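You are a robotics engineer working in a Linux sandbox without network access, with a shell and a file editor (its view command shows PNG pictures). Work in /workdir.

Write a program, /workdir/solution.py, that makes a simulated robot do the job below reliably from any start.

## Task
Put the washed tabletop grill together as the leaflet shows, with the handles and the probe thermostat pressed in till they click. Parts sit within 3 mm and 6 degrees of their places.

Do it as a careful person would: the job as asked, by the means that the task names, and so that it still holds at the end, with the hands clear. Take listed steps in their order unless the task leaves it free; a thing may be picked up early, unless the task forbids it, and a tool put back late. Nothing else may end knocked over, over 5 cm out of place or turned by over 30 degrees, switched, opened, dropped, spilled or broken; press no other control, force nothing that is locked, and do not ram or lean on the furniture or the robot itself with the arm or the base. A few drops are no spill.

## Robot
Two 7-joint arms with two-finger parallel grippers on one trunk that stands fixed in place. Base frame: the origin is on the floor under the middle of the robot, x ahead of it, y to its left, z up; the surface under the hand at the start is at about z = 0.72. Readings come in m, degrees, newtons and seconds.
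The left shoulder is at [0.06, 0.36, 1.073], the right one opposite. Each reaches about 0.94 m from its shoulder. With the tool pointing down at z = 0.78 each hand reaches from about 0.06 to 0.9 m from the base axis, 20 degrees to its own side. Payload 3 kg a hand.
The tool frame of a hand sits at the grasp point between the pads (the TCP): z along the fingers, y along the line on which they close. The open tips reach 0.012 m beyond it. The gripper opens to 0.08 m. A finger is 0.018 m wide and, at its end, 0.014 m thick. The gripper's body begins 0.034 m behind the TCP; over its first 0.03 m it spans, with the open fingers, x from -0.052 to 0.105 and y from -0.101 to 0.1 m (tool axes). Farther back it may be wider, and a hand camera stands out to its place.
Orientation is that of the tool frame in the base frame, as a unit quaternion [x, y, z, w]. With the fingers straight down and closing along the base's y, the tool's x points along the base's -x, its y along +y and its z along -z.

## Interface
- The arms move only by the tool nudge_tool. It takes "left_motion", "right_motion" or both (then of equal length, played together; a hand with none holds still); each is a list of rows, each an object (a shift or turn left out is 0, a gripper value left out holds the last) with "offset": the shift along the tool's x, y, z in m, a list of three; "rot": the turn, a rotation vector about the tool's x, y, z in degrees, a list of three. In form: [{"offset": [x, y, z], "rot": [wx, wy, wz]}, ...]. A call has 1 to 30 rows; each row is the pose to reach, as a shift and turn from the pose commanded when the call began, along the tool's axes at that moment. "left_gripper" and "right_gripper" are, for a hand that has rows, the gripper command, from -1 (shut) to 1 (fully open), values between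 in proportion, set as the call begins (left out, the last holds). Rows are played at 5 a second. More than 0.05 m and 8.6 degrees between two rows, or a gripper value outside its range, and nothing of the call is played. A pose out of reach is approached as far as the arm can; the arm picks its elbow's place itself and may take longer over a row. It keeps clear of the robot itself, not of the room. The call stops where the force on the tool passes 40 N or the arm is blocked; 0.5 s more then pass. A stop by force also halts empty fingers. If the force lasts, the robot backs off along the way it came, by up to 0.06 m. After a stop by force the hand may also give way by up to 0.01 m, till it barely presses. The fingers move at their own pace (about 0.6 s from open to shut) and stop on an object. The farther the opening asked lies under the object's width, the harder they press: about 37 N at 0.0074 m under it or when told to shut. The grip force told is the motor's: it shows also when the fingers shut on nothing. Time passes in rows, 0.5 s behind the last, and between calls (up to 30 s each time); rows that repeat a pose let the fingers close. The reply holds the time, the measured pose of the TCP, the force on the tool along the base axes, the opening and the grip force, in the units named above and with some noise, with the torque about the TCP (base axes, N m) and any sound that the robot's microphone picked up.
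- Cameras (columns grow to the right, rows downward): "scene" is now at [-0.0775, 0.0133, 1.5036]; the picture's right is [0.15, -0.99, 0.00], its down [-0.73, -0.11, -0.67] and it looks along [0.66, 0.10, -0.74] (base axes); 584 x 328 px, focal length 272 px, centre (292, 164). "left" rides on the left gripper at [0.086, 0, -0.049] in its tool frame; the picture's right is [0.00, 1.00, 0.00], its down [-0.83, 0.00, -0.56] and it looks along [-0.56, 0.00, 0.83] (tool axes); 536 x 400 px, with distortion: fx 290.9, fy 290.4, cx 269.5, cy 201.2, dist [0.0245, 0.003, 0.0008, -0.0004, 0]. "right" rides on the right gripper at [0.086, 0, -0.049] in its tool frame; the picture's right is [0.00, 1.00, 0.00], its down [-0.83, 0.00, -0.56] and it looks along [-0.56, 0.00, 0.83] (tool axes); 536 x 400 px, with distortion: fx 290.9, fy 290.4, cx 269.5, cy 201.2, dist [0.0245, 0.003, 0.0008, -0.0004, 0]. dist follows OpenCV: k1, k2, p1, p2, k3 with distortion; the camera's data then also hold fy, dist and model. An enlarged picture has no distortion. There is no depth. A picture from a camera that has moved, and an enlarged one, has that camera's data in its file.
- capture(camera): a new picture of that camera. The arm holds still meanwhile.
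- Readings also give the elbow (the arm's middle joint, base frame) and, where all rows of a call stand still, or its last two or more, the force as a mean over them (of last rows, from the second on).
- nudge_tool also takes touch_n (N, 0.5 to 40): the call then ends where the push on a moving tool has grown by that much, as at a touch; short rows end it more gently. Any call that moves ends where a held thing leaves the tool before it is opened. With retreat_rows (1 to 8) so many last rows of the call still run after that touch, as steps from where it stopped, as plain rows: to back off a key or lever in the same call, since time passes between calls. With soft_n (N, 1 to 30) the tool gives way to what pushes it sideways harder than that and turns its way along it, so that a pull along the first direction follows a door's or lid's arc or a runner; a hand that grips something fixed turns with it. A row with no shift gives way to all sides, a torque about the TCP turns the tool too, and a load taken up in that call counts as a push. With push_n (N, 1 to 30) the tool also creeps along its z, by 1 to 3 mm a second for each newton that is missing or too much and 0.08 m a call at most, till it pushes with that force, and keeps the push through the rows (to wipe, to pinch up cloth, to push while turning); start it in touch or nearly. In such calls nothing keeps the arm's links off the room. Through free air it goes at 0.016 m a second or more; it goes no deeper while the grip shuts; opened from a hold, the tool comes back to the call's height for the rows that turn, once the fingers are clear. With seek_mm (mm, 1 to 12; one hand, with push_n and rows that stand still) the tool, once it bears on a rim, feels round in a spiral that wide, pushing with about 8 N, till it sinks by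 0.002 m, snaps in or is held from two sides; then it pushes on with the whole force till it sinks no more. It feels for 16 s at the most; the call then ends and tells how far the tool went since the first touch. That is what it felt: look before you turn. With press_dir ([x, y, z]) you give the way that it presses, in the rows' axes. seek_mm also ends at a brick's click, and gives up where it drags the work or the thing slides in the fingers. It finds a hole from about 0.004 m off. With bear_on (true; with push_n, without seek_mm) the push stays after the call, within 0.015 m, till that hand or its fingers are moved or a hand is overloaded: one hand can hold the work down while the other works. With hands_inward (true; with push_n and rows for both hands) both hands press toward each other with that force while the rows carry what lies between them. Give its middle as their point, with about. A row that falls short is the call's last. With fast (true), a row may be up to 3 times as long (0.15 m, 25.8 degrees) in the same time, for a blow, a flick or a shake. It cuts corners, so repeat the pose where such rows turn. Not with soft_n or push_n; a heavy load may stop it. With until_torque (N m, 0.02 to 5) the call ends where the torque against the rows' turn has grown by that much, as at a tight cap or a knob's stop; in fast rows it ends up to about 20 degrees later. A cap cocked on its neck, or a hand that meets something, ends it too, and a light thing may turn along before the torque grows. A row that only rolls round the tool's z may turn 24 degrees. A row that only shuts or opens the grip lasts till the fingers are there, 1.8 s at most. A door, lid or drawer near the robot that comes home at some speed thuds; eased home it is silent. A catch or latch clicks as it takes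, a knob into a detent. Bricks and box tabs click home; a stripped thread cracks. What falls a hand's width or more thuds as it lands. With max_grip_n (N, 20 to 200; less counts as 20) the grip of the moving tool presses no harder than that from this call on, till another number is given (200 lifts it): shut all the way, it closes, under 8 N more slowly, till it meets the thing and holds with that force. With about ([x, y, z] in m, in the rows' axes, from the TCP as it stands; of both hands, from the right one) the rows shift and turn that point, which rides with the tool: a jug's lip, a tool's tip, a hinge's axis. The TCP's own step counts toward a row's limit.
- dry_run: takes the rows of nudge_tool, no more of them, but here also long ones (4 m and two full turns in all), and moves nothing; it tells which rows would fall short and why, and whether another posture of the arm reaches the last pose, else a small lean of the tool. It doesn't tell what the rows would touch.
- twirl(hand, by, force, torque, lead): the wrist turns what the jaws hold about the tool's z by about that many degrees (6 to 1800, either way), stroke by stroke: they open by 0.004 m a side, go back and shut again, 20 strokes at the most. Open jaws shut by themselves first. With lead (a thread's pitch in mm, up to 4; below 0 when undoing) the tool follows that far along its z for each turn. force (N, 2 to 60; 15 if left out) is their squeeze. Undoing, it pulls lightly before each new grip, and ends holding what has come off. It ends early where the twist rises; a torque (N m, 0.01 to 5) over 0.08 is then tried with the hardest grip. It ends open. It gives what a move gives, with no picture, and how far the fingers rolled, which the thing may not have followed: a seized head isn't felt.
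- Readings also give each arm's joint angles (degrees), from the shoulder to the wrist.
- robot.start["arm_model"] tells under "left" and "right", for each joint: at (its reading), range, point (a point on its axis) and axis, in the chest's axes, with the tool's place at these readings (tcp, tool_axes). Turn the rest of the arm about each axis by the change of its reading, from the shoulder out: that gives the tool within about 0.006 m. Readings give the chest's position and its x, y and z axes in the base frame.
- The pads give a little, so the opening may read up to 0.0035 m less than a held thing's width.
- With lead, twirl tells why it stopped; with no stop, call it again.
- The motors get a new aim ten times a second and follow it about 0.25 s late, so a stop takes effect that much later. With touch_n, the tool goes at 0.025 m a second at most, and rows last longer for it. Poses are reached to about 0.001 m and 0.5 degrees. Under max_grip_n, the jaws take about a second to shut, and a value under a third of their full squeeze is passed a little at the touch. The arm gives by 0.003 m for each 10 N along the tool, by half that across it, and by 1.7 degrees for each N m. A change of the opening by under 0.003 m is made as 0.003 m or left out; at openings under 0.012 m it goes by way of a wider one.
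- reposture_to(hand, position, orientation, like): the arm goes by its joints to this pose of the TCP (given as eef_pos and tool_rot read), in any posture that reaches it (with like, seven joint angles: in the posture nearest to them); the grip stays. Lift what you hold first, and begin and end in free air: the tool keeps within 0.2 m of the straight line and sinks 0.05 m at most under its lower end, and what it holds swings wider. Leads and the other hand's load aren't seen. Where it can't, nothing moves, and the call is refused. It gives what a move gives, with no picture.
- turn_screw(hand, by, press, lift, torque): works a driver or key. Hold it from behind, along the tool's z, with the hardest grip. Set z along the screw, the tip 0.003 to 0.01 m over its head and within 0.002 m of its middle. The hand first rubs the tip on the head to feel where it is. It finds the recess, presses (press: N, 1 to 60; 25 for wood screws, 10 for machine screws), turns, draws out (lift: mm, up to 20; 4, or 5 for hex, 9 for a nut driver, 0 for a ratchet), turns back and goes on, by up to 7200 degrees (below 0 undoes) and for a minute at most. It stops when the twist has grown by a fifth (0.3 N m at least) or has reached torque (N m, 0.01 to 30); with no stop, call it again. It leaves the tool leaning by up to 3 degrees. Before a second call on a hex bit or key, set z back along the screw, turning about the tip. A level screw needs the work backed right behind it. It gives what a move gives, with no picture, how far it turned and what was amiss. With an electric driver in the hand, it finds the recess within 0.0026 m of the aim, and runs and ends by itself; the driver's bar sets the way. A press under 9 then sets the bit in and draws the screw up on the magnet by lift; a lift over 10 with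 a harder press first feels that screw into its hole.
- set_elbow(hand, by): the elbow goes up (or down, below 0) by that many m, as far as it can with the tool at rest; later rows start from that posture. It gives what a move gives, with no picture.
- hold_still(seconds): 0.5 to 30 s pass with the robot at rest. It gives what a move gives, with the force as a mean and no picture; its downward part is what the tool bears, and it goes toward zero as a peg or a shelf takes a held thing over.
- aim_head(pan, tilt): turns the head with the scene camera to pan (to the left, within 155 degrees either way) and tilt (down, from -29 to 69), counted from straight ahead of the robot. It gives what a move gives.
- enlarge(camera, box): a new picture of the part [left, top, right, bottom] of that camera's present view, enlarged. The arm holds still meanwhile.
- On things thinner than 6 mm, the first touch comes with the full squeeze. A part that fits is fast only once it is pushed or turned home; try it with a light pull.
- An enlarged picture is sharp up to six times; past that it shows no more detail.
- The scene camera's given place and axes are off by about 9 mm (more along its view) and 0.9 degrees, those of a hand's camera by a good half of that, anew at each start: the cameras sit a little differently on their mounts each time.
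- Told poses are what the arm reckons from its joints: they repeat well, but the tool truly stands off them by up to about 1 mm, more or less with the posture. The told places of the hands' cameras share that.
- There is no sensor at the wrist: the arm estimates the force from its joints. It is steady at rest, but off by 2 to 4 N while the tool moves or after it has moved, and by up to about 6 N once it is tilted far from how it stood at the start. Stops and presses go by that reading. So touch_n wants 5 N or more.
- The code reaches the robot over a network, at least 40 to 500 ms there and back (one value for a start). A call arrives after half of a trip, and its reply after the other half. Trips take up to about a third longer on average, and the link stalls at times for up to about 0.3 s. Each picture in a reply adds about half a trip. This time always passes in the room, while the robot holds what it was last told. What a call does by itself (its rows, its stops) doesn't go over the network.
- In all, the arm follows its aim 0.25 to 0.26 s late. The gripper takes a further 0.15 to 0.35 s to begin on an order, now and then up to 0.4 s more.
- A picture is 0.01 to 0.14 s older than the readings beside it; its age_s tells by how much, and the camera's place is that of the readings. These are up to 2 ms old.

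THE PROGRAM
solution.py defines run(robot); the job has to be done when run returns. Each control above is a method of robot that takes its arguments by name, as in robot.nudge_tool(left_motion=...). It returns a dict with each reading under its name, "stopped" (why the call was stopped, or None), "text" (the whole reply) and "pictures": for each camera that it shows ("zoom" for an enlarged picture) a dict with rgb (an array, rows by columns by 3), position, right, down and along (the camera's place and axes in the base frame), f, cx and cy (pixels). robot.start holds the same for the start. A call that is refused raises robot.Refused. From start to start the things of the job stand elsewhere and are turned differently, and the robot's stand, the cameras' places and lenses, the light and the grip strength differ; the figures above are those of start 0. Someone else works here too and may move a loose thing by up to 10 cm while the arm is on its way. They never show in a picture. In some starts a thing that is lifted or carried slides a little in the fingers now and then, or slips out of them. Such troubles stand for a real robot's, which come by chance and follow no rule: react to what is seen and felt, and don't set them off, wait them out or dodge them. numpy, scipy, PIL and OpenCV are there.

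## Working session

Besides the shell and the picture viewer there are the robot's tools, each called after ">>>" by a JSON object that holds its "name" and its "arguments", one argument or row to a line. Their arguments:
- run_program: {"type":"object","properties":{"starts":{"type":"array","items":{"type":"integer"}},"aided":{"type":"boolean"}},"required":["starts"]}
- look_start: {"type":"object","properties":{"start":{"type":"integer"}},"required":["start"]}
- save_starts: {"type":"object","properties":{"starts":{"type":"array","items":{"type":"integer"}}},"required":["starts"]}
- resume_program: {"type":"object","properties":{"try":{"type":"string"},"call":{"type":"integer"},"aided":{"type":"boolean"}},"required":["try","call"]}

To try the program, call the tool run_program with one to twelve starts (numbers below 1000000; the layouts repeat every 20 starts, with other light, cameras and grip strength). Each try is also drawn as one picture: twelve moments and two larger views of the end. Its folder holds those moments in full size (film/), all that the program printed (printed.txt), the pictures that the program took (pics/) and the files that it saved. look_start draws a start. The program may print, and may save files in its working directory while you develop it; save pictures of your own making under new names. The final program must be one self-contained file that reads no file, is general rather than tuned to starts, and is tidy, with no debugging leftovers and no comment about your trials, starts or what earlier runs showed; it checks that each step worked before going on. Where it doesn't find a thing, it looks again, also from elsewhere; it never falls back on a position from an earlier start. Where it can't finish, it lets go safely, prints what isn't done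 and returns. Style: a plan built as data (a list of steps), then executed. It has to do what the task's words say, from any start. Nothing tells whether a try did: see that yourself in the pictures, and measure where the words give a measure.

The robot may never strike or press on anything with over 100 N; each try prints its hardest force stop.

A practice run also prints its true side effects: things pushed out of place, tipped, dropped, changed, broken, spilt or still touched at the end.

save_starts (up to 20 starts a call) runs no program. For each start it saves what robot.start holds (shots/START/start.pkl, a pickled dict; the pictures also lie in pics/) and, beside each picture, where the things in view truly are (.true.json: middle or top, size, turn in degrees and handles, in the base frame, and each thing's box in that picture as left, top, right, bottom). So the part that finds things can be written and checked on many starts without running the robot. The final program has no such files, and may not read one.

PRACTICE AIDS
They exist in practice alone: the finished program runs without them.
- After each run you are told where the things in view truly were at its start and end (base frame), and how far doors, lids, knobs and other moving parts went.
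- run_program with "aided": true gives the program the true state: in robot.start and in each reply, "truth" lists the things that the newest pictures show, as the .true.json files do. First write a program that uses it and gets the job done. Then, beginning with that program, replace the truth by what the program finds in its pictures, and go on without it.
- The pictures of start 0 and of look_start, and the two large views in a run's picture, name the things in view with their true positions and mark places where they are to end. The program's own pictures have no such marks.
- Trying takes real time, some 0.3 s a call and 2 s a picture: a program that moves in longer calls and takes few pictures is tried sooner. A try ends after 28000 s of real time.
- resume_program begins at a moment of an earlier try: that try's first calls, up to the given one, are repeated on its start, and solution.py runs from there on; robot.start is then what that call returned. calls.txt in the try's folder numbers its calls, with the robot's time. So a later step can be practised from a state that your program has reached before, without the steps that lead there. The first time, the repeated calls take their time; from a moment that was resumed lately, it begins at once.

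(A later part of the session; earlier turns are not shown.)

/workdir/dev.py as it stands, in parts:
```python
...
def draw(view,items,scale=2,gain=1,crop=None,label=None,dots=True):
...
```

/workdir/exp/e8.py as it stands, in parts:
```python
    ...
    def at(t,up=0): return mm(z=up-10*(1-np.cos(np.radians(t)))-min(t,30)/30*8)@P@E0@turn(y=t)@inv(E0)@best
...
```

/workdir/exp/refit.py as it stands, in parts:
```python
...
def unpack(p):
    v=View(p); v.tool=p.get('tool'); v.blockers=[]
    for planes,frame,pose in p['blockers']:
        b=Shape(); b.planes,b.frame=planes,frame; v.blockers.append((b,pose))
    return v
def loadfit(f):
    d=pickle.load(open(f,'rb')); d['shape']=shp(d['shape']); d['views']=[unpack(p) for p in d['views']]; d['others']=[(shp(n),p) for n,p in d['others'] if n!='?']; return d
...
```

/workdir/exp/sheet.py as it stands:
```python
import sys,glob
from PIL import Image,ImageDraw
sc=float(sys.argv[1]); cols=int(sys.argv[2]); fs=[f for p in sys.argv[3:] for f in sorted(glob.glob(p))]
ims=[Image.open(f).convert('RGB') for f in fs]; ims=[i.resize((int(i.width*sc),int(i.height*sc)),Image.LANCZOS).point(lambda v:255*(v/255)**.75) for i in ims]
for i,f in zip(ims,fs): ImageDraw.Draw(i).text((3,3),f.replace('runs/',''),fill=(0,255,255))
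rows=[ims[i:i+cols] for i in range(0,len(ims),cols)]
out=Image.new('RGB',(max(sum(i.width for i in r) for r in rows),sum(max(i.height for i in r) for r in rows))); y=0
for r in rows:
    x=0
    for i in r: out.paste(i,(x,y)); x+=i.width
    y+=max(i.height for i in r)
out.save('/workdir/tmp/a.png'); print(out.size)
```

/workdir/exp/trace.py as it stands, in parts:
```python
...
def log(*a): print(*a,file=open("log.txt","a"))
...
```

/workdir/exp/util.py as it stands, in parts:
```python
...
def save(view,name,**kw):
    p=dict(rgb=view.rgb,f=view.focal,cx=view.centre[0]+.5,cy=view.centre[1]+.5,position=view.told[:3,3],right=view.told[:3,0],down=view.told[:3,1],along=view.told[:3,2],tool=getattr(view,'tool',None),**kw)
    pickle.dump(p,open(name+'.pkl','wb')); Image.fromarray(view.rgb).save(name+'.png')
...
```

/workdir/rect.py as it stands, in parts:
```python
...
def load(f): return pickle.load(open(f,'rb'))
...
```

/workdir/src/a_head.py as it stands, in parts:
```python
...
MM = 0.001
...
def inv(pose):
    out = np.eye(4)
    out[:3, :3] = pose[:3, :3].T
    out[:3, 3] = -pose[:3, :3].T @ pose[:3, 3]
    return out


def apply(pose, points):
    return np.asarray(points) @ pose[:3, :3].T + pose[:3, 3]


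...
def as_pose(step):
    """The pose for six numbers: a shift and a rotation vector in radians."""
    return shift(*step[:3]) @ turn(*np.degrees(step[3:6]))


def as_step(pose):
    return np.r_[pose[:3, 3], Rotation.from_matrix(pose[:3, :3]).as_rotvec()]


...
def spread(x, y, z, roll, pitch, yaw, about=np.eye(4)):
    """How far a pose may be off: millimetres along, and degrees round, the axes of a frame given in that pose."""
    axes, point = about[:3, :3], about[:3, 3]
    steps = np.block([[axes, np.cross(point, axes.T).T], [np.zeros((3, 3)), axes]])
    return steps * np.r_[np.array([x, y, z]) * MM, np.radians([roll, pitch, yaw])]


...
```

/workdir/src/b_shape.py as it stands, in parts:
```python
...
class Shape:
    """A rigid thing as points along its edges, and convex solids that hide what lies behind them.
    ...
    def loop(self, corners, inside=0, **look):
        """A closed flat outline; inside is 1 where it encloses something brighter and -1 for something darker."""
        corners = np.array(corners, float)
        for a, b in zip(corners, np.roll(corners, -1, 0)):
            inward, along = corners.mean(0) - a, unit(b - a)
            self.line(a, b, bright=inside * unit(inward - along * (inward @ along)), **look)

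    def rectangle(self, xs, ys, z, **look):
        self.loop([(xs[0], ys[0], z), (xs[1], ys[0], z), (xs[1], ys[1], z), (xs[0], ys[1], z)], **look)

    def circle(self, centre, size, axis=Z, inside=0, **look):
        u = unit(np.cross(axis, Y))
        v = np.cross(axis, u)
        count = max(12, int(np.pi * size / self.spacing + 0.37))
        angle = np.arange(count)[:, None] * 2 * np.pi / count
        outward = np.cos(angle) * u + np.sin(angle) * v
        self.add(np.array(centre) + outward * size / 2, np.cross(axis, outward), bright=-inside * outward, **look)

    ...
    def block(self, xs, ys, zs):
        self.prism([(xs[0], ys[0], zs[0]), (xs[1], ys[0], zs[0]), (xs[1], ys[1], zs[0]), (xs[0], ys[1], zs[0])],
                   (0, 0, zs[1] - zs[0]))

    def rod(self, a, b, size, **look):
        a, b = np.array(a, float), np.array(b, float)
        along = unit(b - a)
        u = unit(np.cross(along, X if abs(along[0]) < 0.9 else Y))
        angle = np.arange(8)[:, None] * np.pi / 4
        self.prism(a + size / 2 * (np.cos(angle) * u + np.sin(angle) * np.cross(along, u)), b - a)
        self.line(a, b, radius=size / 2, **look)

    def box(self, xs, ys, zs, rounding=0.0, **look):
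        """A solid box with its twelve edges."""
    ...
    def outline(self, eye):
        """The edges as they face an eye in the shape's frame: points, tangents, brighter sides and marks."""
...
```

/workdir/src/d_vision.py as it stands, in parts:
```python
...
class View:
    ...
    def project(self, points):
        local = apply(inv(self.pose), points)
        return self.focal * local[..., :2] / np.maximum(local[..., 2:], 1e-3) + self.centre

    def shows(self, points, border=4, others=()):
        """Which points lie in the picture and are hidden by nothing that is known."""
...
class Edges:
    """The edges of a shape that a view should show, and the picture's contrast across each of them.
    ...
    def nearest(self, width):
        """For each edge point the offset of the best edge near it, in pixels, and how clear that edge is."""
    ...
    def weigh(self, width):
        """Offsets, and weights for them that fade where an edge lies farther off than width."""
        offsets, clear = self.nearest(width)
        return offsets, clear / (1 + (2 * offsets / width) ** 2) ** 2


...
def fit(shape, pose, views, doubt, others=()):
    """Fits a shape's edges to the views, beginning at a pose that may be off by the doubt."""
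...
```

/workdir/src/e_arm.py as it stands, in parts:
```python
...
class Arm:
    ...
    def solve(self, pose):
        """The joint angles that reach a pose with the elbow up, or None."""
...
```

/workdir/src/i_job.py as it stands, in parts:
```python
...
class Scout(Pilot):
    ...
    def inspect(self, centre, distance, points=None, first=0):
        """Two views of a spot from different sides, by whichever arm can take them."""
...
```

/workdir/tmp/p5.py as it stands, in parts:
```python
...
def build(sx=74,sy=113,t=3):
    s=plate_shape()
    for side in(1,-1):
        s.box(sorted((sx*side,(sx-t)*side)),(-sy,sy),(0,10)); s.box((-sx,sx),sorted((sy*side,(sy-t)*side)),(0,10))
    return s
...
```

View /workdir/tmp/a.png

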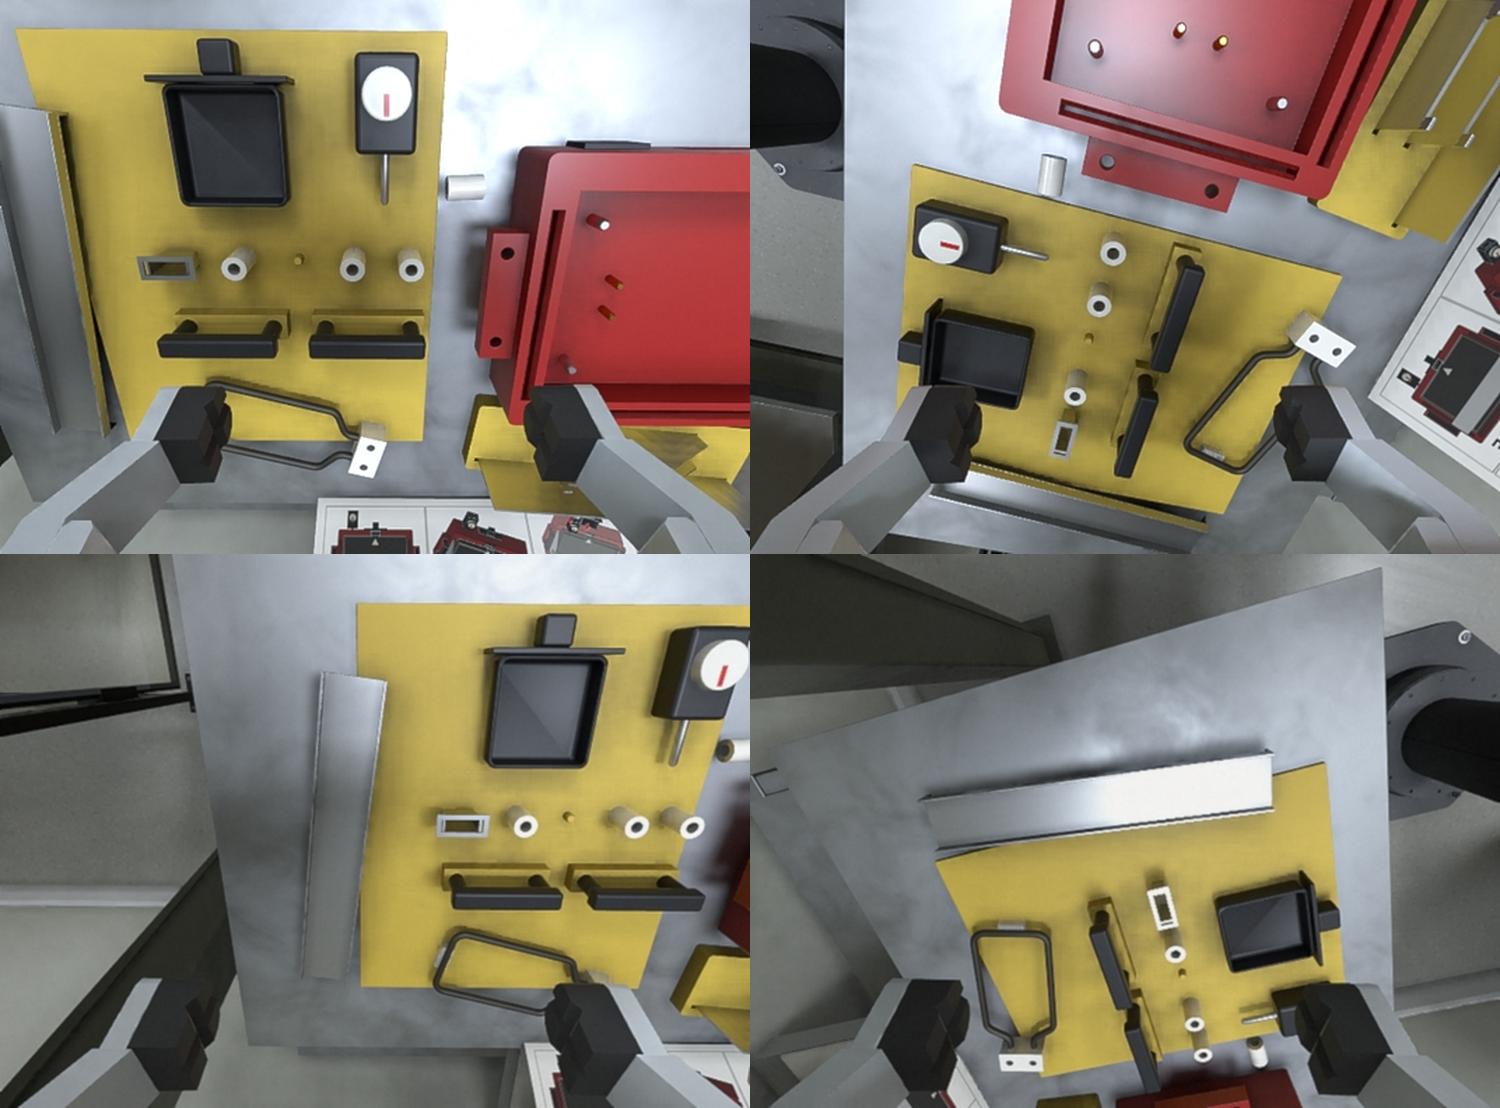

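```bash
cd /workdir && ls runs/012_start*/*warmer.jpg | tr '\n' ' ' | sed 's/runs.012_start//g'; python3 exp/sheet.py 1 1 runs/012_start2/f002_examine_warmer.jpg runs/012_start9/*take_warmer.jpg
```

```text
11/f003_examine_warmer.jpg 15/f004_examine_warmer.jpg 15/f172_take_warmer.jpg 15/f175_line_up_warmer.jpg 15/f178_line_up_warmer.jpg 15/f181_verify_warmer.jpg 15/f182_verify_warmer.jpg 15/f183_examine_warmer.jpg 15/f184_examine_warmer.jpg 15/f185_take_warmer.jpg 15/f186_take_warmer.jpg 15/f189_line_up_warmer.jpg 15/f192_line_up_warmer.jpg 15/f195_verify_warmer.jpg 15/f196_verify_warmer.jpg 16/f003_examine_warmer.jpg 17/f182_examine_warmer.jpg 17/f183_examine_warmer.jpg 17/f184_examine_warmer.jpg 17/f185_examine_warmer.jpg 17/f186_examine_warmer.jpg 17/f187_examine_warmer.jpg 17/f188_examine_warmer.jpg 17/f189_examine_warmer.jpg 17/f190_examine_warmer.jpg 17/f191_examine_warmer.jpg 17/f192_examine_warmer.jpg 17/f193_examine_warmer.jpg 17/f194_examine_warmer.jpg 17/f195_examine_warmer.jpg 17/f196_examine_warmer.jpg 17/f197_examine_warmer.jpg 17/f198_examine_warmer.jpg 17/f199_examine_warmer.jpg 17/f200_examine_warmer.jpg 17/f201_examine_warmer.jpg 2/f002_examine_warmer.jpg 4/f003_examine_warmer.jpg 5/f002_examine_warmer.jpg 5/f151_examine_warmer.jpg 5/f152_examine_warmer.jpg 5/f153_examine_warmer.jpg 5/f154_examine_warmer.jpg 5/f155_examine_warmer.jpg 5/f156_examine_warmer.jpg 5/f157_examine_warmer.jpg 5/f158_examine_warmer.jpg 5/f159_examine_warmer.jpg 5/f160_examine_warmer.jpg 5/f161_examine_warmer.jpg 5/f162_examine_warmer.jpg 5/f163_examine_warmer.jpg 5/f164_examine_warmer.jpg 5/f165_examine_warmer.jpg 5/f166_examine_warmer.jpg 5/f167_examine_warmer.jpg 5/f168_examine_warmer.jpg 5/f169_examine_warmer.jpg 7/f003_examine_warmer.jpg 7/f162_take_warmer.jpg 7/f165_line_up_warmer.jpg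 7/f166_line_up_warmer.jpg 7/f169_line_up_warmer.jpg 7/f170_line_up_warmer.jpg 7/f173_verify_warmer.jpg 7/f174_verify_warmer.jpg 9/f164_take_warmer.jpg 9/f165_take_warmer.jpg 9/f168_line_up_warmer.jpg 9/f169_line_up_warmer.jpg 9/f172_line_up_warmer.jpg 9/f173_line_up_warmer.jpg 9/f176_verify_warmer.jpg 9/f177_verify_warmer.jpg (1608, 1782)
```

View /workdir/tmp/a.png

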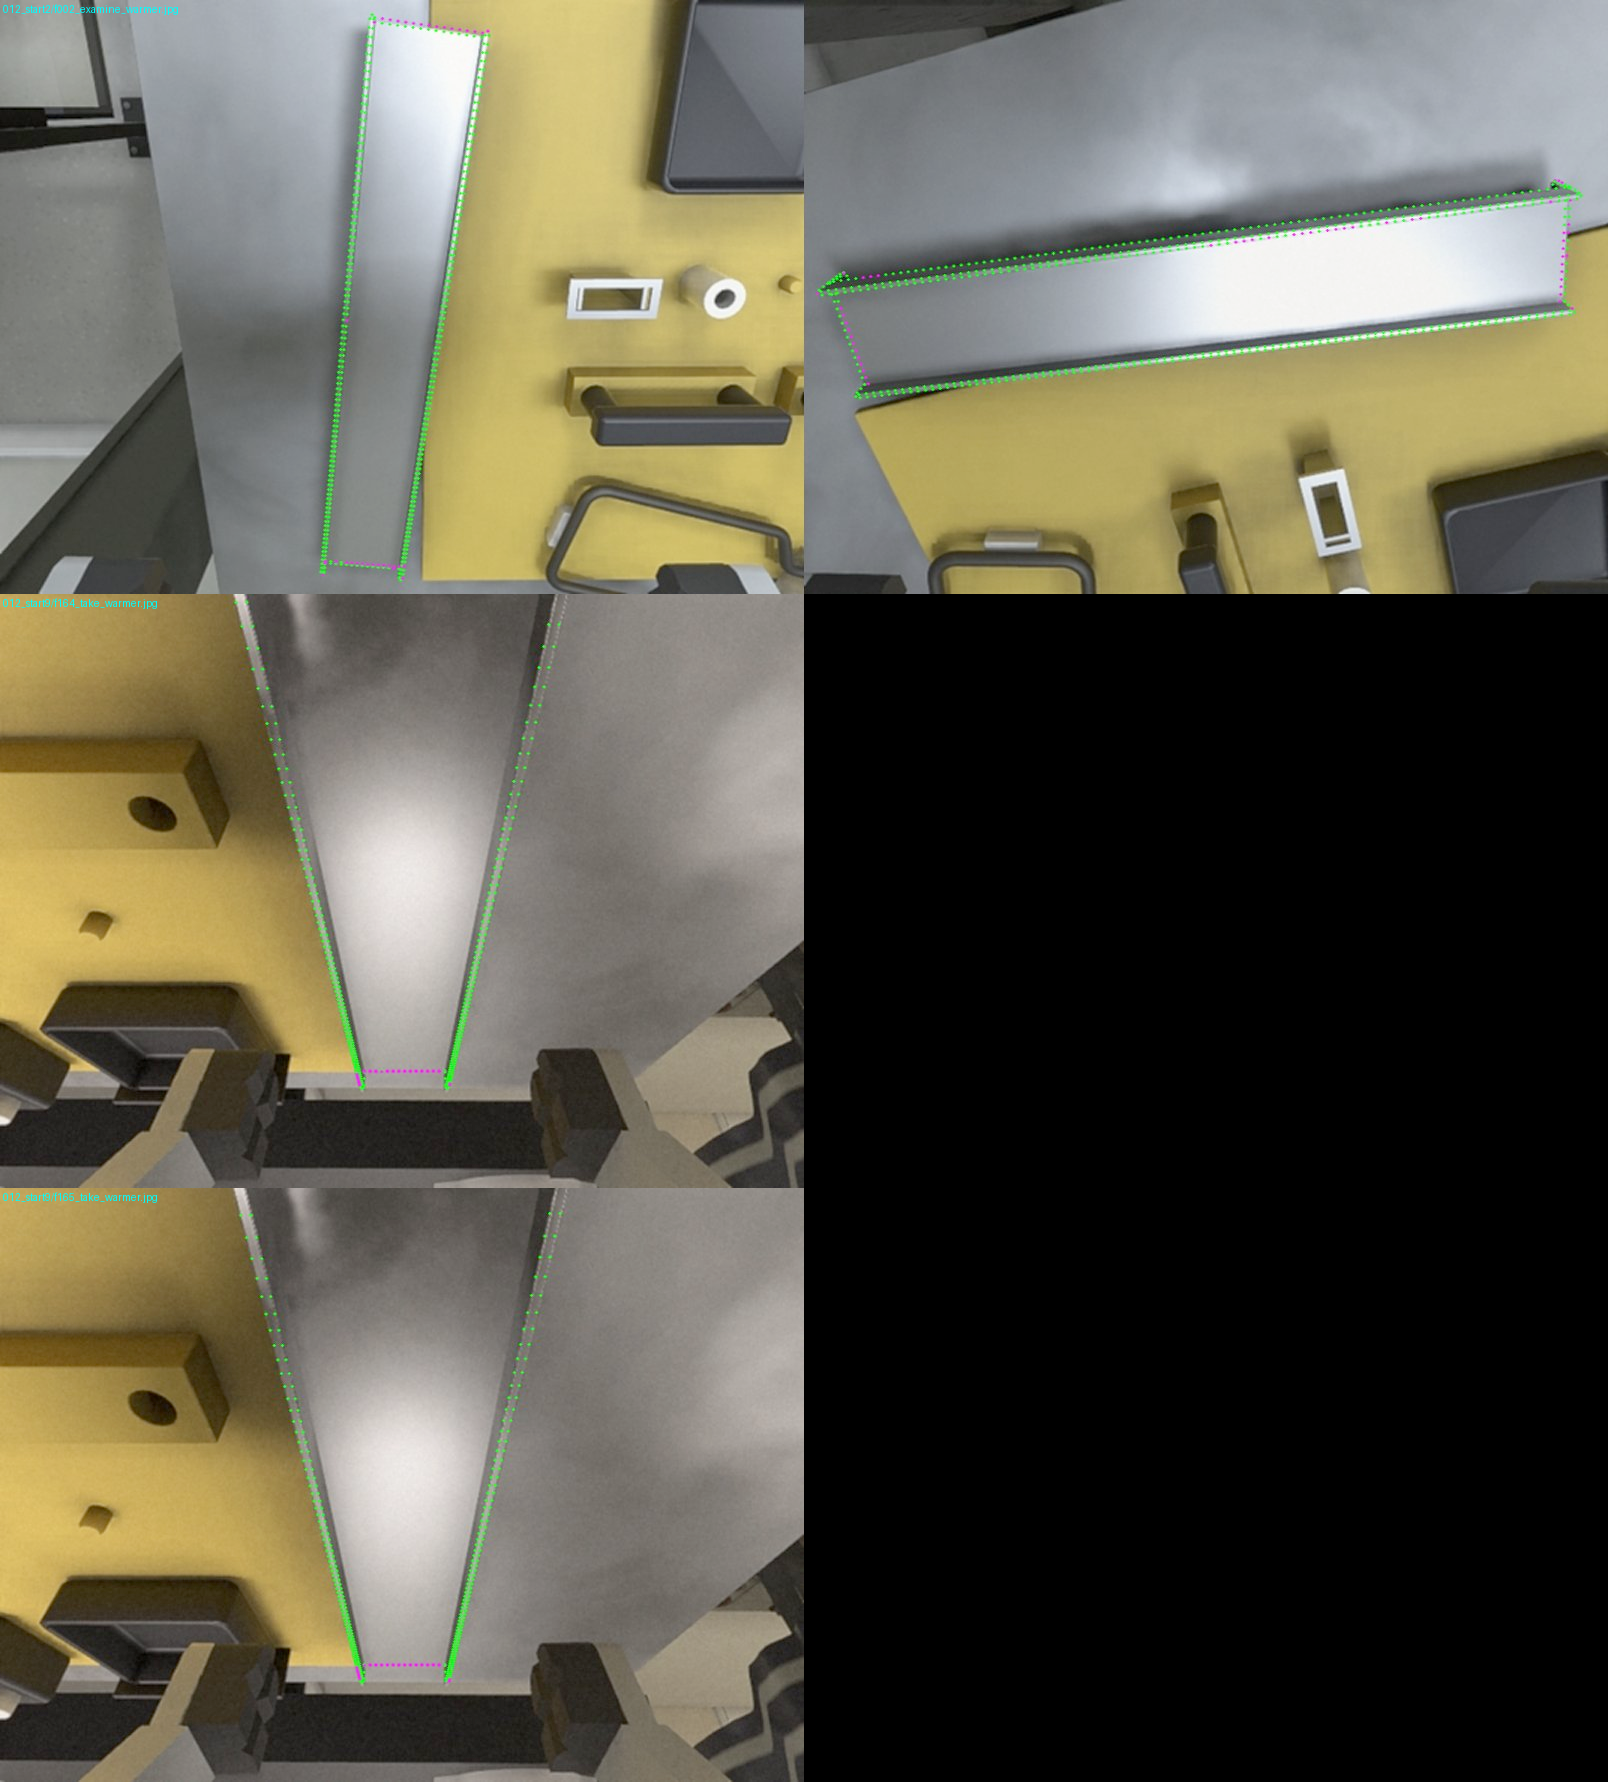

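```bash
cd /workdir && cat > exp/tune.py <<'E'
from exp.refit import *
import re
def good_fits(word,runs='runs/012_start*',least=.66,kinds=('examine','take','line_up','verify'),skip=('start19',)):
    out=[]
    for d in sorted(glob.glob(runs)):
        if any(s in d for s in skip): continue
        last={}
        for l in open(d+'/log.txt'):
            m=re.match(r'  FIT (f\d+_(\w+)_%s) ([\d.]+)'%word,l)
            if m and m[2] in kinds and float(m[3])>least:
                k=int(m[1][1:4])
                if last.get('k')==k-1 and last['w']==m[2] and m[2]!='examine': continue
                last=dict(k=k,w=m[2]); out.append(d+'/'+m[1]+'.pkl')
    return out
class Tagged(Shape):
    def add(s,points,*a,**k):
        Shape.add(s,points,*a,**k); s.ids=getattr(s,'ids',[]); s.names=getattr(s,'names',[])
        s.ids+= [len(s.names)]*len(points); s.names.append('%s..%s r%g'%(np.round(points[0]).astype(int).tolist(),np.round(points[-1]).astype(int).tolist(),k.get('radius',0)))
def tagged(build,**par):
    g=build.__globals__; old=g['Shape']; g['Shape']=Tagged
    try: s=build(**par)
    finally: g['Shape']=old
    t=Shape(); t.__dict__.update(s.__dict__); t.edges=s.edges.copy(); t.edges[:,17]=s.ids
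    return s,t
def stats(build,D,worst=.75,**par):
    s,t=tagged(build,**par); H=np.zeros((len(s.names),3)); sc=[]
    for d in D:
        f=fit(s,d['found'],d['views'],d['doubt']*.6,d['others']); sc.append(f.score)
        for v in d['views']:
            e=Edges(v,t,f.pose,2.5,d['others'])
            if not e.count: continue
            o,c=e.nearest(1.); np.add.at(H,e.marks.astype(int),np.c_[np.ones(e.count),c*np.exp(-(o/1.3)**4),c])
    print('score mean %.3f min %.2f n %d'%(np.mean(sc),min(sc),len(sc)))
    for n,h in zip(s.names,H):
        if h[0]>H[:,0].sum()*.004 and h[1]/h[0]<worst: print('  %-44s share %.3f hit %.2f clear %.2f'%(n,h[0]/H[:,0].sum(),h[1]/h[0],h[2]/h[0]))
def tune(build,par,D,free=None,widths=(2.5,2,1.5,1.2,1,1)):
    par=dict(par); free=free or list(par); poses=[d['found'].copy() for d in D]; nf=len(free)
    for w in widths:
        sh=build(**par); pert=[build(**{**par,k:par[k]+1e-3}) for k in free]; A=np.eye(nf)/4; b=np.zeros(nf); back=[]
        for d,pose in zip(D,poses):
            M=np.zeros((6+nf,6+nf)); r=np.zeros(6+nf); T=np.linalg.inv(d['doubt']@d['doubt'].T); M[:6,:6]=T; r[:6]=-T@as_step(inv(d['found'])@pose)
            for v in d['views']:
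                e=Edges(v,sh,pose,2*w+.5,d['others'])
                if not e.count: continue
                off,wt=e.weigh(w); wt*=min(1,100/e.count); J=np.zeros((e.count,6+nf)); J[:,:6]=e.by_pose
                eye=apply(inv(pose),v.pose[:3,3]); P=sh.outline(eye)[0]
                for k,s2 in enumerate(pert):
                    P2=s2.outline(eye)[0]
                    if len(P2)==len(P): J[:,6+k]=np.sum((P2-P)[e.index]*e.by_pose[:,:3],1)/1e-3
                M+=J.T@(J*wt[:,None]); r+=J.T@(wt*off)
            K=np.linalg.inv(M[:6,:6]); A+=M[6:,6:]-M[6:,:6]@K@M[:6,6:]; b+=r[6:]-M[6:,:6]@K@r[:6]; back.append((K,M[:6,6:],r[:6]))
        x=np.linalg.solve(A,b)
        for k,n in enumerate(free): par[n]+=x[k]
        poses=[p@as_pose(K@(r-B@x)) for p,(K,B,r) in zip(poses,back)]
    sd=np.sqrt(np.diag(np.linalg.inv(A)))
    print(', '.join('%s=%.2f%s'%(k,par[k],'' if sd[i]<.12 else '(%.1f)'%sd[i]) for i,k in enumerate(free)))
    for d,p in zip(D,poses): d['found']=p
    return par
def crops(files,pts,half,scale=3,cols=3):
    ims=[]
    for f in files:
        d=loadfit(f)
        for v in d['views']:
            for p in pts:
                q=apply(d['found'],np.array(p)*MM)
                if v.shows(q[None],20)[0]:
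                    c=v.project(q); h=half*MM*v.focal/np.linalg.norm(q-v.pose[:3,3])
                    ims.append(Image.fromarray(v.rgb).transform((400,400),Image.EXTENT,(c[0]-h,c[1]-h,c[0]+h,c[1]+h),Image.BICUBIC))
    ims=ims[:12]; out=Image.new('RGB',(400*cols,400*((len(ims)+cols-1)//cols)))
    for k,i in enumerate(ims): out.paste(i,(k%cols*400,k//cols*400))
    out.save('tmp/a.png')
E
cat > tmp/a1.py <<'E'
from exp.tune import *
for w,b in(('warmer',warmer_shape),('cup',cup_shape),('reflector',reflector_shape),('element',element_shape),('chute',chute_shape)):
    F=good_fits(w); print(w,len(F)); stats(b,[loadfit(f) for f in F[:30]],.62)
crops(['runs/012_start2/f002_examine_warmer.pkl','runs/012_start4/f003_examine_warmer.pkl'],[(0,135,10),(0,-135,10)],36,cols=4)
E
OMP_NUM_THREADS=1 ./py tmp/a1.py
```

```text
warmer 43
score mean 0.785 min 0.68 n 30
  [-21, 138, 12]..[21, 138, 12] r0             share 0.027 hit 0.26 clear 0.75
  [-21, -138, 12]..[21, -138, 12] r0           share 0.024 hit 0.21 clear 0.45
cup 14
score mean 0.793 min 0.67 n 14
  [-30, -43, 25]..[-29, -43, 25] r0.8          share 0.007 hit 0.50 clear 0.88
  [-28, -42, 1]..[-28, 42, 1] r0.8             share 0.029 hit 0.13 clear 0.67
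  [-28, -43, 2]..[-28, -43, 24] r0.8           share 0.020 hit 0.53 clear 0.89
  [-47, 8, 17]..[-33, 8, 17] r3                share 0.013 hit 0.32 clear 0.59
  [-19, 35, 2]..[43, 35, 2] r2                 share 0.021 hit 0.44 clear 0.64
  [-19, -35, 2]..[43, -35, 2] r2               share 0.014 hit 0.42 clear 0.89
reflector 45
score mean 0.846 min 0.74 n 30
  [-1, -20, 19]..[1, -20, 19] r0               share 0.007 hit 0.60 clear 0.79
  [-1, 20, 1]..[1, 20, 1] r0                   share 0.005 hit 0.23 clear 0.57
  [-66, -108, 11]..[66, -108, 11] r0           share 0.065 hit 0.61 clear 0.90
element 37
score mean 0.794 min 0.72 n 30
  [-21, 12, 0]..[21, 12, 0] r0                 share 0.004 hit 0.48 clear 0.67
  [30, 48, 12]..[30, 136, 12] r3.3             share 0.215 hit 0.47 clear 0.65
chute 44
score mean 0.867 min 0.71 n 30
  [4, 13, 0]..[-4, 13, 0] r0                   share 0.006 hit 0.62 clear 0.87
```

View /workdir/tmp/a.png

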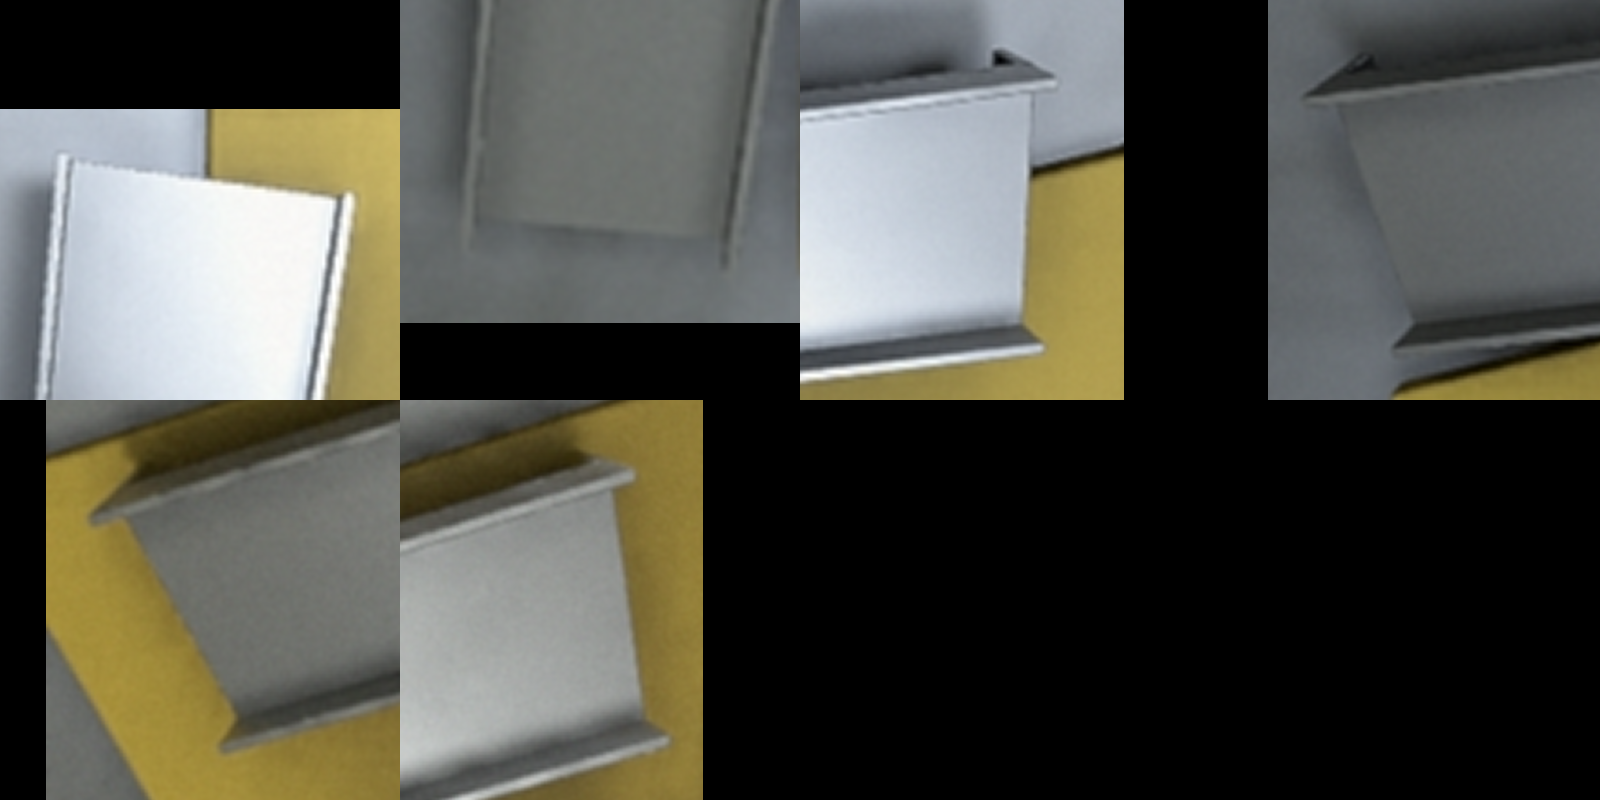

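```bash
cd /workdir && cat > tmp/a2.py <<'E'
from exp.tune import *
def warmer(w=23,t=2,zf=11.7,zb=10,L=139,top=20,tf=2):
    s = Shape(3)
    s.block((-w, w), (-L, L), (zb, zf))
    for side in (1, -1):
        s.box(sorted((w * side, (w-t) * side)), (-L, L), (zb, top))
        s.block((-w, w), sorted((L * side, (L-tf) * side)), (0, zf))
        s.loop([(-w,L*side,zf),(w,L*side,zf),(w,L*side,0),(-w,L*side,0)],mark=1)
    return s
D=[loadfit(f) for f in good_fits('warmer')]
p=tune(warmer,dict(w=23,t=2,zf=11.7,zb=10,L=139,top=20),D,['w','t','zf','zb','L']); stats(warmer,D,.75,**p)
def element(xa=30.3,xb=-34.1,xa2=30.3,xb2=-34.1,d=6.6,z=12.1,yf=153.4,zf=12.1,bx=22,by=12,hx=12,hd=7.4,glare=-1):
    s = Shape(2)
    s.box((-bx, bx), (-by, by), (0, 22))
    s.box((-11.7, 11.7), (147.5, 155.6), (0, 8.2))
    s.rod((-20, yf, zf), (20, yf, zf), d, glare=glare)
    for side, x,x2 in ((1, xa,xa2), (-1, xb,xb2)):
        s.circle((hx * side, 0, 22), hd, inside=-1)
        s.rod((12 * side, 12, z), (12 * side, 20, z), d, glare=glare)
        s.rod((17 * side, 27.2, z), (26 * side, 32.9, z), d, glare=glare)
        s.rod((x, 47, z), (x2, 137, zf), d, glare=glare)
    return s
F=good_fits('element'); D=[loadfit(f) for f in F]
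p=tune(element,dict(xa=30.3,xb=-34.1,xa2=30.3,xb2=-34.1,d=6.6,z=12.1,yf=153.4,zf=12.1,bx=22,by=12,hx=12,hd=7.4),D); stats(element,D,.75,**p)
stats(element,D,.75,glare=0,**p)
ims=[draw(v,[(element(**p),d['found'])],1.3) for d in D[0:30:6] for v in d['views'][:1]][:4]
out=Image.new('RGB',(1400,1040))
for k,i in enumerate(ims): out.paste(i,(k%2*700,k//2*520))
out.save('tmp/a.png')
E
OMP_NUM_THREADS=1 ./py tmp/a2.py
```

```text
w=22.92, t=1.79, zf=11.55(0.2), zb=10.13, L=138.78
score mean 0.871 min 0.74 n 43
  [-22, 139, 20]..[-22, 139, 20] r0            share 0.004 hit 0.65 clear 0.82
  [-21, -139, 12]..[21, -139, 12] r0           share 0.024 hit 0.69 clear 0.84
xa=29.90, xb=-33.87, xa2=29.52(0.1), xb2=-33.73, d=6.62, z=12.32, yf=153.02, zf=12.38, bx=21.88, by=11.83, hx=11.94, hd=7.44
score mean 0.815 min 0.72 n 37
  [-11, 148, 0]..[11, 148, 0] r0               share 0.020 hit 0.73 clear 0.93
  [-12, 149, 0]..[-12, 155, 0] r0              share 0.005 hit 0.59 clear 0.73
  [-12, 148, 1]..[-12, 148, 7] r0              share 0.010 hit 0.71 clear 0.84
  [12, 148, 1]..[12, 148, 7] r0                share 0.010 hit 0.71 clear 0.93
  [30, 48, 12]..[30, 136, 12] r3.30976         share 0.216 hit 0.49 clear 0.61
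score mean 0.831 min 0.75 n 37
  [-11, 148, 0]..[11, 148, 0] r0               share 0.021 hit 0.73 clear 0.94
  [-12, 149, 0]..[-12, 155, 0] r0              share 0.005 hit 0.58 clear 0.73
  [-12, 148, 1]..[-12, 148, 7] r0              share 0.010 hit 0.70 clear 0.84
  [12, 148, 1]..[12, 148, 7] r0                share 0.010 hit 0.71 clear 0.93
  [30, 48, 12]..[30, 136, 12] r3.30976         share 0.216 hit 0.51 clear 0.64
```

View /workdir/tmp/a.png

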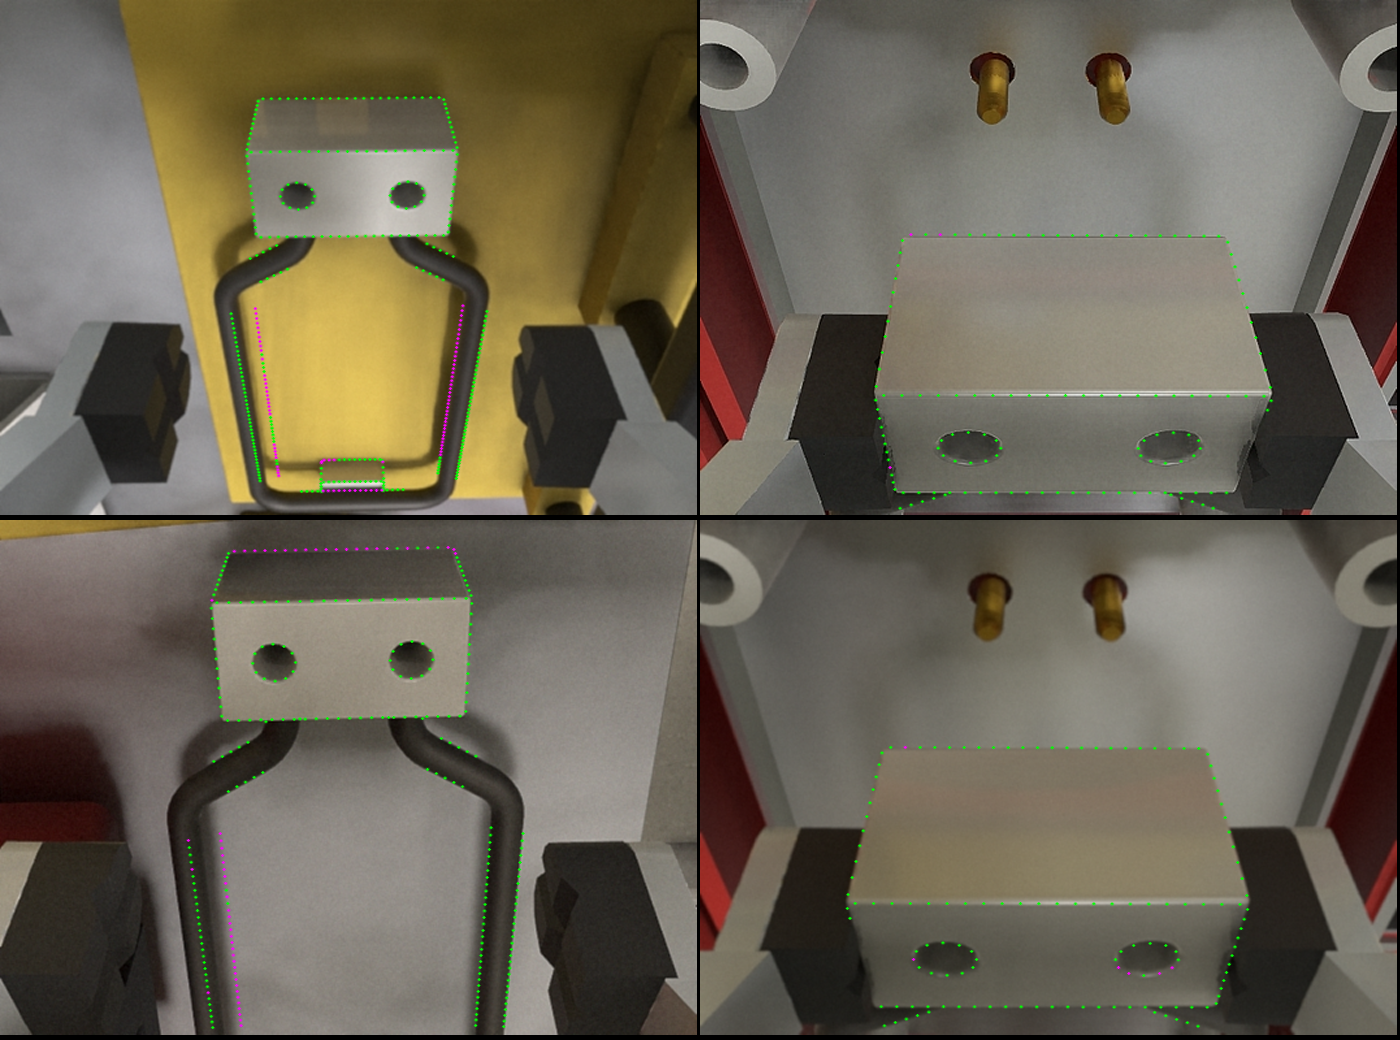

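```bash
cd /workdir && cat > tmp/a2.py <<'E'
from exp.tune import *
def element(x=34,d=6.6,z=12.2,yf=154,zf=12.3,fx=11.7,fy0=150,fy1=158,fz=8.8,bx0=17,by0=27.2,bx1=26,by1=32.9,glare=-1):
    s = Shape(2)
    s.box((-22, 22), (-12, 12), (0, 22))
    s.box((-fx, fx), (fy0, fy1), (0, fz))
    s.rod((-22, yf, zf), (22, yf, zf), d, glare=glare)
    for side in (1, -1):
        s.circle((12 * side, 0, 22), 7.4, inside=-1)
        s.rod((12 * side, 12, z), (12 * side, 20, z), d, glare=glare)
        s.rod((17 * side, by0, z), (26 * side, by1, z), d, glare=glare)
        s.rod((x*side, 45, z), (x*side, 141, zf), d, glare=glare)
    return s
F=good_fits('element'); D=[loadfit(f) for f in F if 'line_up' not in f]
import inspect
def defaults(b): return {k:v.default for k,v in inspect.signature(b).parameters.items() if k not in('glare','bx0','bx1')}
# survey views too
for n in (2,4,5,7,8,9,11,13,15,16,17):
    st=pickle.load(open(f'runs/012_start{n}/state00.pkl','rb')); p=[q[1] for q in st['parts'] if q[0]=='heating element'][0]
    D.append(dict(found=p,views=[unpack(pickle.load(open(f'runs/012_start{n}/v0{k}.pkl','rb'))) for k in(5,6)],doubt=spread(2,2,2,2,2,2),others=[]))
for d in D: d['found']=fit(element(),d['found'],d['views'],d['doubt'],d['others']).pose
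p=tune(element,defaults(element),D,widths=(4,3,2,2,1.5,1.2,1,1)); stats(element,D,.75,**p)
for w,b in(('plate',plate_shape),('insulator',insulator_shape),('handle',handle_shape),('thermostat',thermostat_shape)):
    F=good_fits(w); print(w,len(F)); stats(b,[loadfit(f) for f in F[::max(1,len(F)//25)]],.7)
ims=[draw(v,[(element(**p),d['found'])],1.3) for d in D[0:30:6] for v in d['views'][:1]][:4]
out=Image.new('RGB',(1400,1040))
for k,i in enumerate(ims): out.paste(i,(k%2*700,k//2*520))
out.save('tmp/a.png')
E
OMP_NUM_THREADS=1 ./py tmp/a2.py; ls runs/012_start*/*_cup.jpg | tr '\n' ' ' | sed 's/runs.012_start//g'
```

```text
x=33.95, d=6.63, z=12.44, yf=152.79, zf=12.55(0.2), fx=12.00, fy0=150.83(0.2), fy1=156.21(0.4), fz=8.67(0.2), by0=27.03(0.1), by1=32.82(0.1)
score mean 0.904 min 0.83 n 30
  [-21, 12, 0]..[21, 12, 0] r0                 share 0.013 hit 0.71 clear 0.86
  [-22, 12, 1]..[-22, 12, 21] r0               share 0.013 hit 0.74 clear 0.81
  [-11, 151, 0]..[11, 151, 0] r0               share 0.013 hit 0.51 clear 0.85
  [-12, 151, 1]..[-12, 151, 8] r0              share 0.007 hit 0.68 clear 0.93
  [12, 151, 1]..[12, 151, 8] r0                share 0.007 hit 0.59 clear 0.93
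plate 42
score mean 0.866 min 0.69 n 42
  [-74, 111, 0]..[-74, -111, 0] r0             share 0.028 hit 0.43 clear 0.81
  [-81, 12, 12]..[-81, 12, 24] r0              share 0.004 hit 0.53 clear 0.83
  [-77, 12, 12]..[-77, 12, 24] r0              share 0.004 hit 0.65 clear 0.89
  [-81, -12, 12]..[-81, -12, 24] r0            share 0.005 hit 0.70 clear 0.86
  [77, -119, 26]..[77, -117, 26] r0            share 0.005 hit 0.64 clear 0.87
  [-77, -116, 12]..[-77, -116, 24] r0          share 0.005 hit 0.44 clear 0.68
insulator 184
score mean 0.879 min 0.70 n 27
  [-4, 0, 0]..[-4, 1, 0] r0                    share 0.019 hit 0.46 clear 0.59
handle 36
score mean 0.823 min 0.67 n 36
  [-39, -6, 36]..[39, -6, 36] r2.5             share 0.067 hit 0.49 clear 0.70
  [-39, 6, 36]..[39, 6, 36] r2.5               share 0.019 hit 0.42 clear 0.87
  [40, -4, 44]..[40, 4, 44] r2.5               share 0.017 hit 0.49 clear 0.63
  [-41, 0, 12]..[-41, 2, 12] r0                share 0.118 hit 0.66 clear 0.84
thermostat 19
score mean 0.775 min 0.67 n 19
  [-55, 16, 4]..[-5, 16, 4] r4                 share 0.010 hit 0.68 clear 0.97
  [-55, 16, 24]..[-5, 16, 24] r4               share 0.129 hit 0.37 clear 0.90
  [-56, -15, 24]..[-56, 15, 24] r4             share 0.043 hit 0.42 clear 0.99
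  [-4, -15, 24]..[-4, 15, 24] r4               share 0.058 hit 0.66 clear 0.97
  [-4, -16, 5]..[-4, -16, 23] r4               share 0.027 hit 0.68 clear 0.91
  [-4, 16, 5]..[-4, 16, 23] r4                 share 0.009 hit 0.68 clear 0.99
  [1, 0, 14]..[32, 0, 14] r2.5                 share 0.145 hit 0.68 clear 0.91
  [-35, -2, 36]..[-24, -2, 36] r0              share 0.030 hit 0.66 clear 0.98
11/f002_examine_cup.jpg 15/f209_take_cup.jpg 15/f212_line_up_cup.jpg 15/f215_line_up_cup.jpg 15/f216_line_up_cup.jpg 15/f219_verify_cup.jpg 15/f220_verify_cup.jpg 15/f221_examine_cup.jpg 15/f222_examine_cup.jpg 16/f002_examine_cup.jpg 19/f002_examine_cup.jpg 19/f009_examine_cup.jpg 4/f002_examine_cup.jpg 7/f002_examine_cup.jpg 9/f194_take_cup.jpg 9/f197_line_up_cup.jpg 9/f198_line_up_cup.jpg 9/f201_line_up_cup.jpg 9/f202_line_up_cup.jpg 9/f205_verify_cup.jpg 9/f206_verify_cup.jpg 9/f207_examine_cup.jpg 9/f208_examine_cup.jpg 
```

```bash
cd /workdir && cat >> exp/tune.py <<'E'
import inspect
def defaults(b): return {k:v.default for k,v in inspect.signature(b).parameters.items() if not k.startswith('_')}
NS=(2,4,5,7,8,9,11,13,15,16,17)
def survey_fits(name,vs=(5,6)):
    D=[]
    for n in NS:
        st=pickle.load(open(f'runs/012_start{n}/state00.pkl','rb'))
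        for q in st['parts']:
            if q[0]==name and q[1][2,2]>.9: D.append(dict(found=q[1],views=[unpack(pickle.load(open(f'runs/012_start{n}/v0{k}.pkl','rb'))) for k in vs],doubt=spread(2,2,2,2,2,2),others=[('',)][:0]+[(shp(r[0]),r[1]) for r in st['parts'] if r is not q]))
    return D
def show(shape,D,idx,sc=1.3,gain=1.4):
    ims=[draw(D[i]['views'][k],[(shape,D[i]['found'])],sc,gain) for i,k in idx]
    out=Image.new('RGB',(1400,520*((len(ims)+1)//2)))
    for k,i in enumerate(ims): out.paste(i,(k%2*700,k//2*520))
    out.save('tmp/a.png')
E
cat > tmp/a3.py <<'E'
from exp.tune import *
def th(L=60,w=20,h=28,r=4,pz=14,pd=5,dx=-35.8,dd=30.3,dz=36.2,dt=29.8,m0=-35.8,m1=-23.2,mw=1.8):
    s = Shape(2)
    s.box((-L, 0), (-w, w), (0, h), rounding=r, glare=-1)
    s.rod((0, 0, pz), (33, 0, pz), pd)
    s.rod((dx, 0, h), (dx, 0, dz-.5), dd, glare=1)
    s.circle((dx, 0, dz), dt, inside=1, mark=1)
    s.rectangle((m0, m1), (-mw, mw), dz+.2, inside=-1, mark=1)
    return s
F=good_fits('thermostat'); D=[loadfit(f) for f in F]; print([f[14:] for f in F][:8])
D2=D+survey_fits('probe thermostat')
p=tune(th,defaults(th),D2,[k for k in defaults(th) if k!='pz'],widths=(4,3,2,2,1.5,1.2,1,1)); stats(th,D,.7,**p)
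show(th(**p),D,[(0,0),(1,0),(2,0),(3,0)])
def ha(L=43,w=8,z0=34,r=2.5,ld=14,lz=12):
    s = Shape(2)
    s.box((-L, L), (-w, w), (z0, 46), rounding=r, glare=-1)
    for side in (1, -1):
        s.rod((34 * side, 0, lz), (34 * side, 0, z0), ld, glare=-1)
        s.circle((34 * side, 0, lz), ld, inside=-1)
    return s
F=good_fits('handle'); D=[loadfit(f) for f in F]
p=tune(ha,defaults(ha),D+survey_fits('carrying handle'),widths=(4,3,2,2,1.5,1.2,1,1)); stats(ha,D,.7,**p)
E
OMP_NUM_THREADS=1 ./py tmp/a3.py
```

```text
['15/f197_take_thermostat.pkl', '15/f200_line_up_thermostat.pkl', '15/f204_line_up_thermostat.pkl', '15/f208_verify_thermostat.pkl', '7/f177_examine_thermostat.pkl', '7/f179_examine_thermostat.pkl', '7/f181_examine_thermostat.pkl', '7/f183_examine_thermostat.pkl']
L=59.58, w=19.77, h=27.36(0.2), r=4.50(0.2), pd=4.82, dx=-35.84, dd=30.61, dz=35.39(0.2), dt=29.77, m0=-35.85, m1=-23.34, mw=1.67
score mean 0.846 min 0.72 n 19
  [-54, 15, 5]..[-6, 15, 5] r4.50282           share 0.009 hit 0.48 clear 0.63
  [-55, -14, 5]..[-55, 14, 5] r4.50282         share 0.037 hit 0.67 clear 0.91
  [-5, -15, 6]..[-5, -15, 22] r4.50282         share 0.025 hit 0.70 clear 0.95
  [1, 0, 14]..[32, 0, 14] r2.40948             share 0.149 hit 0.70 clear 0.92
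L=42.76, w=7.88, z0=33.88(0.3), r=2.96(0.2), ld=13.32, lz=11.39(0.2)
score mean 0.868 min 0.65 n 36
  [-39, -5, 37]..[39, -5, 37] r2.95853         share 0.067 hit 0.54 clear 0.72
  [-39, 5, 37]..[39, 5, 37] r2.95853           share 0.018 hit 0.56 clear 0.87
  [40, -4, 43]..[40, 4, 43] r2.95853           share 0.015 hit 0.53 clear 0.60
```

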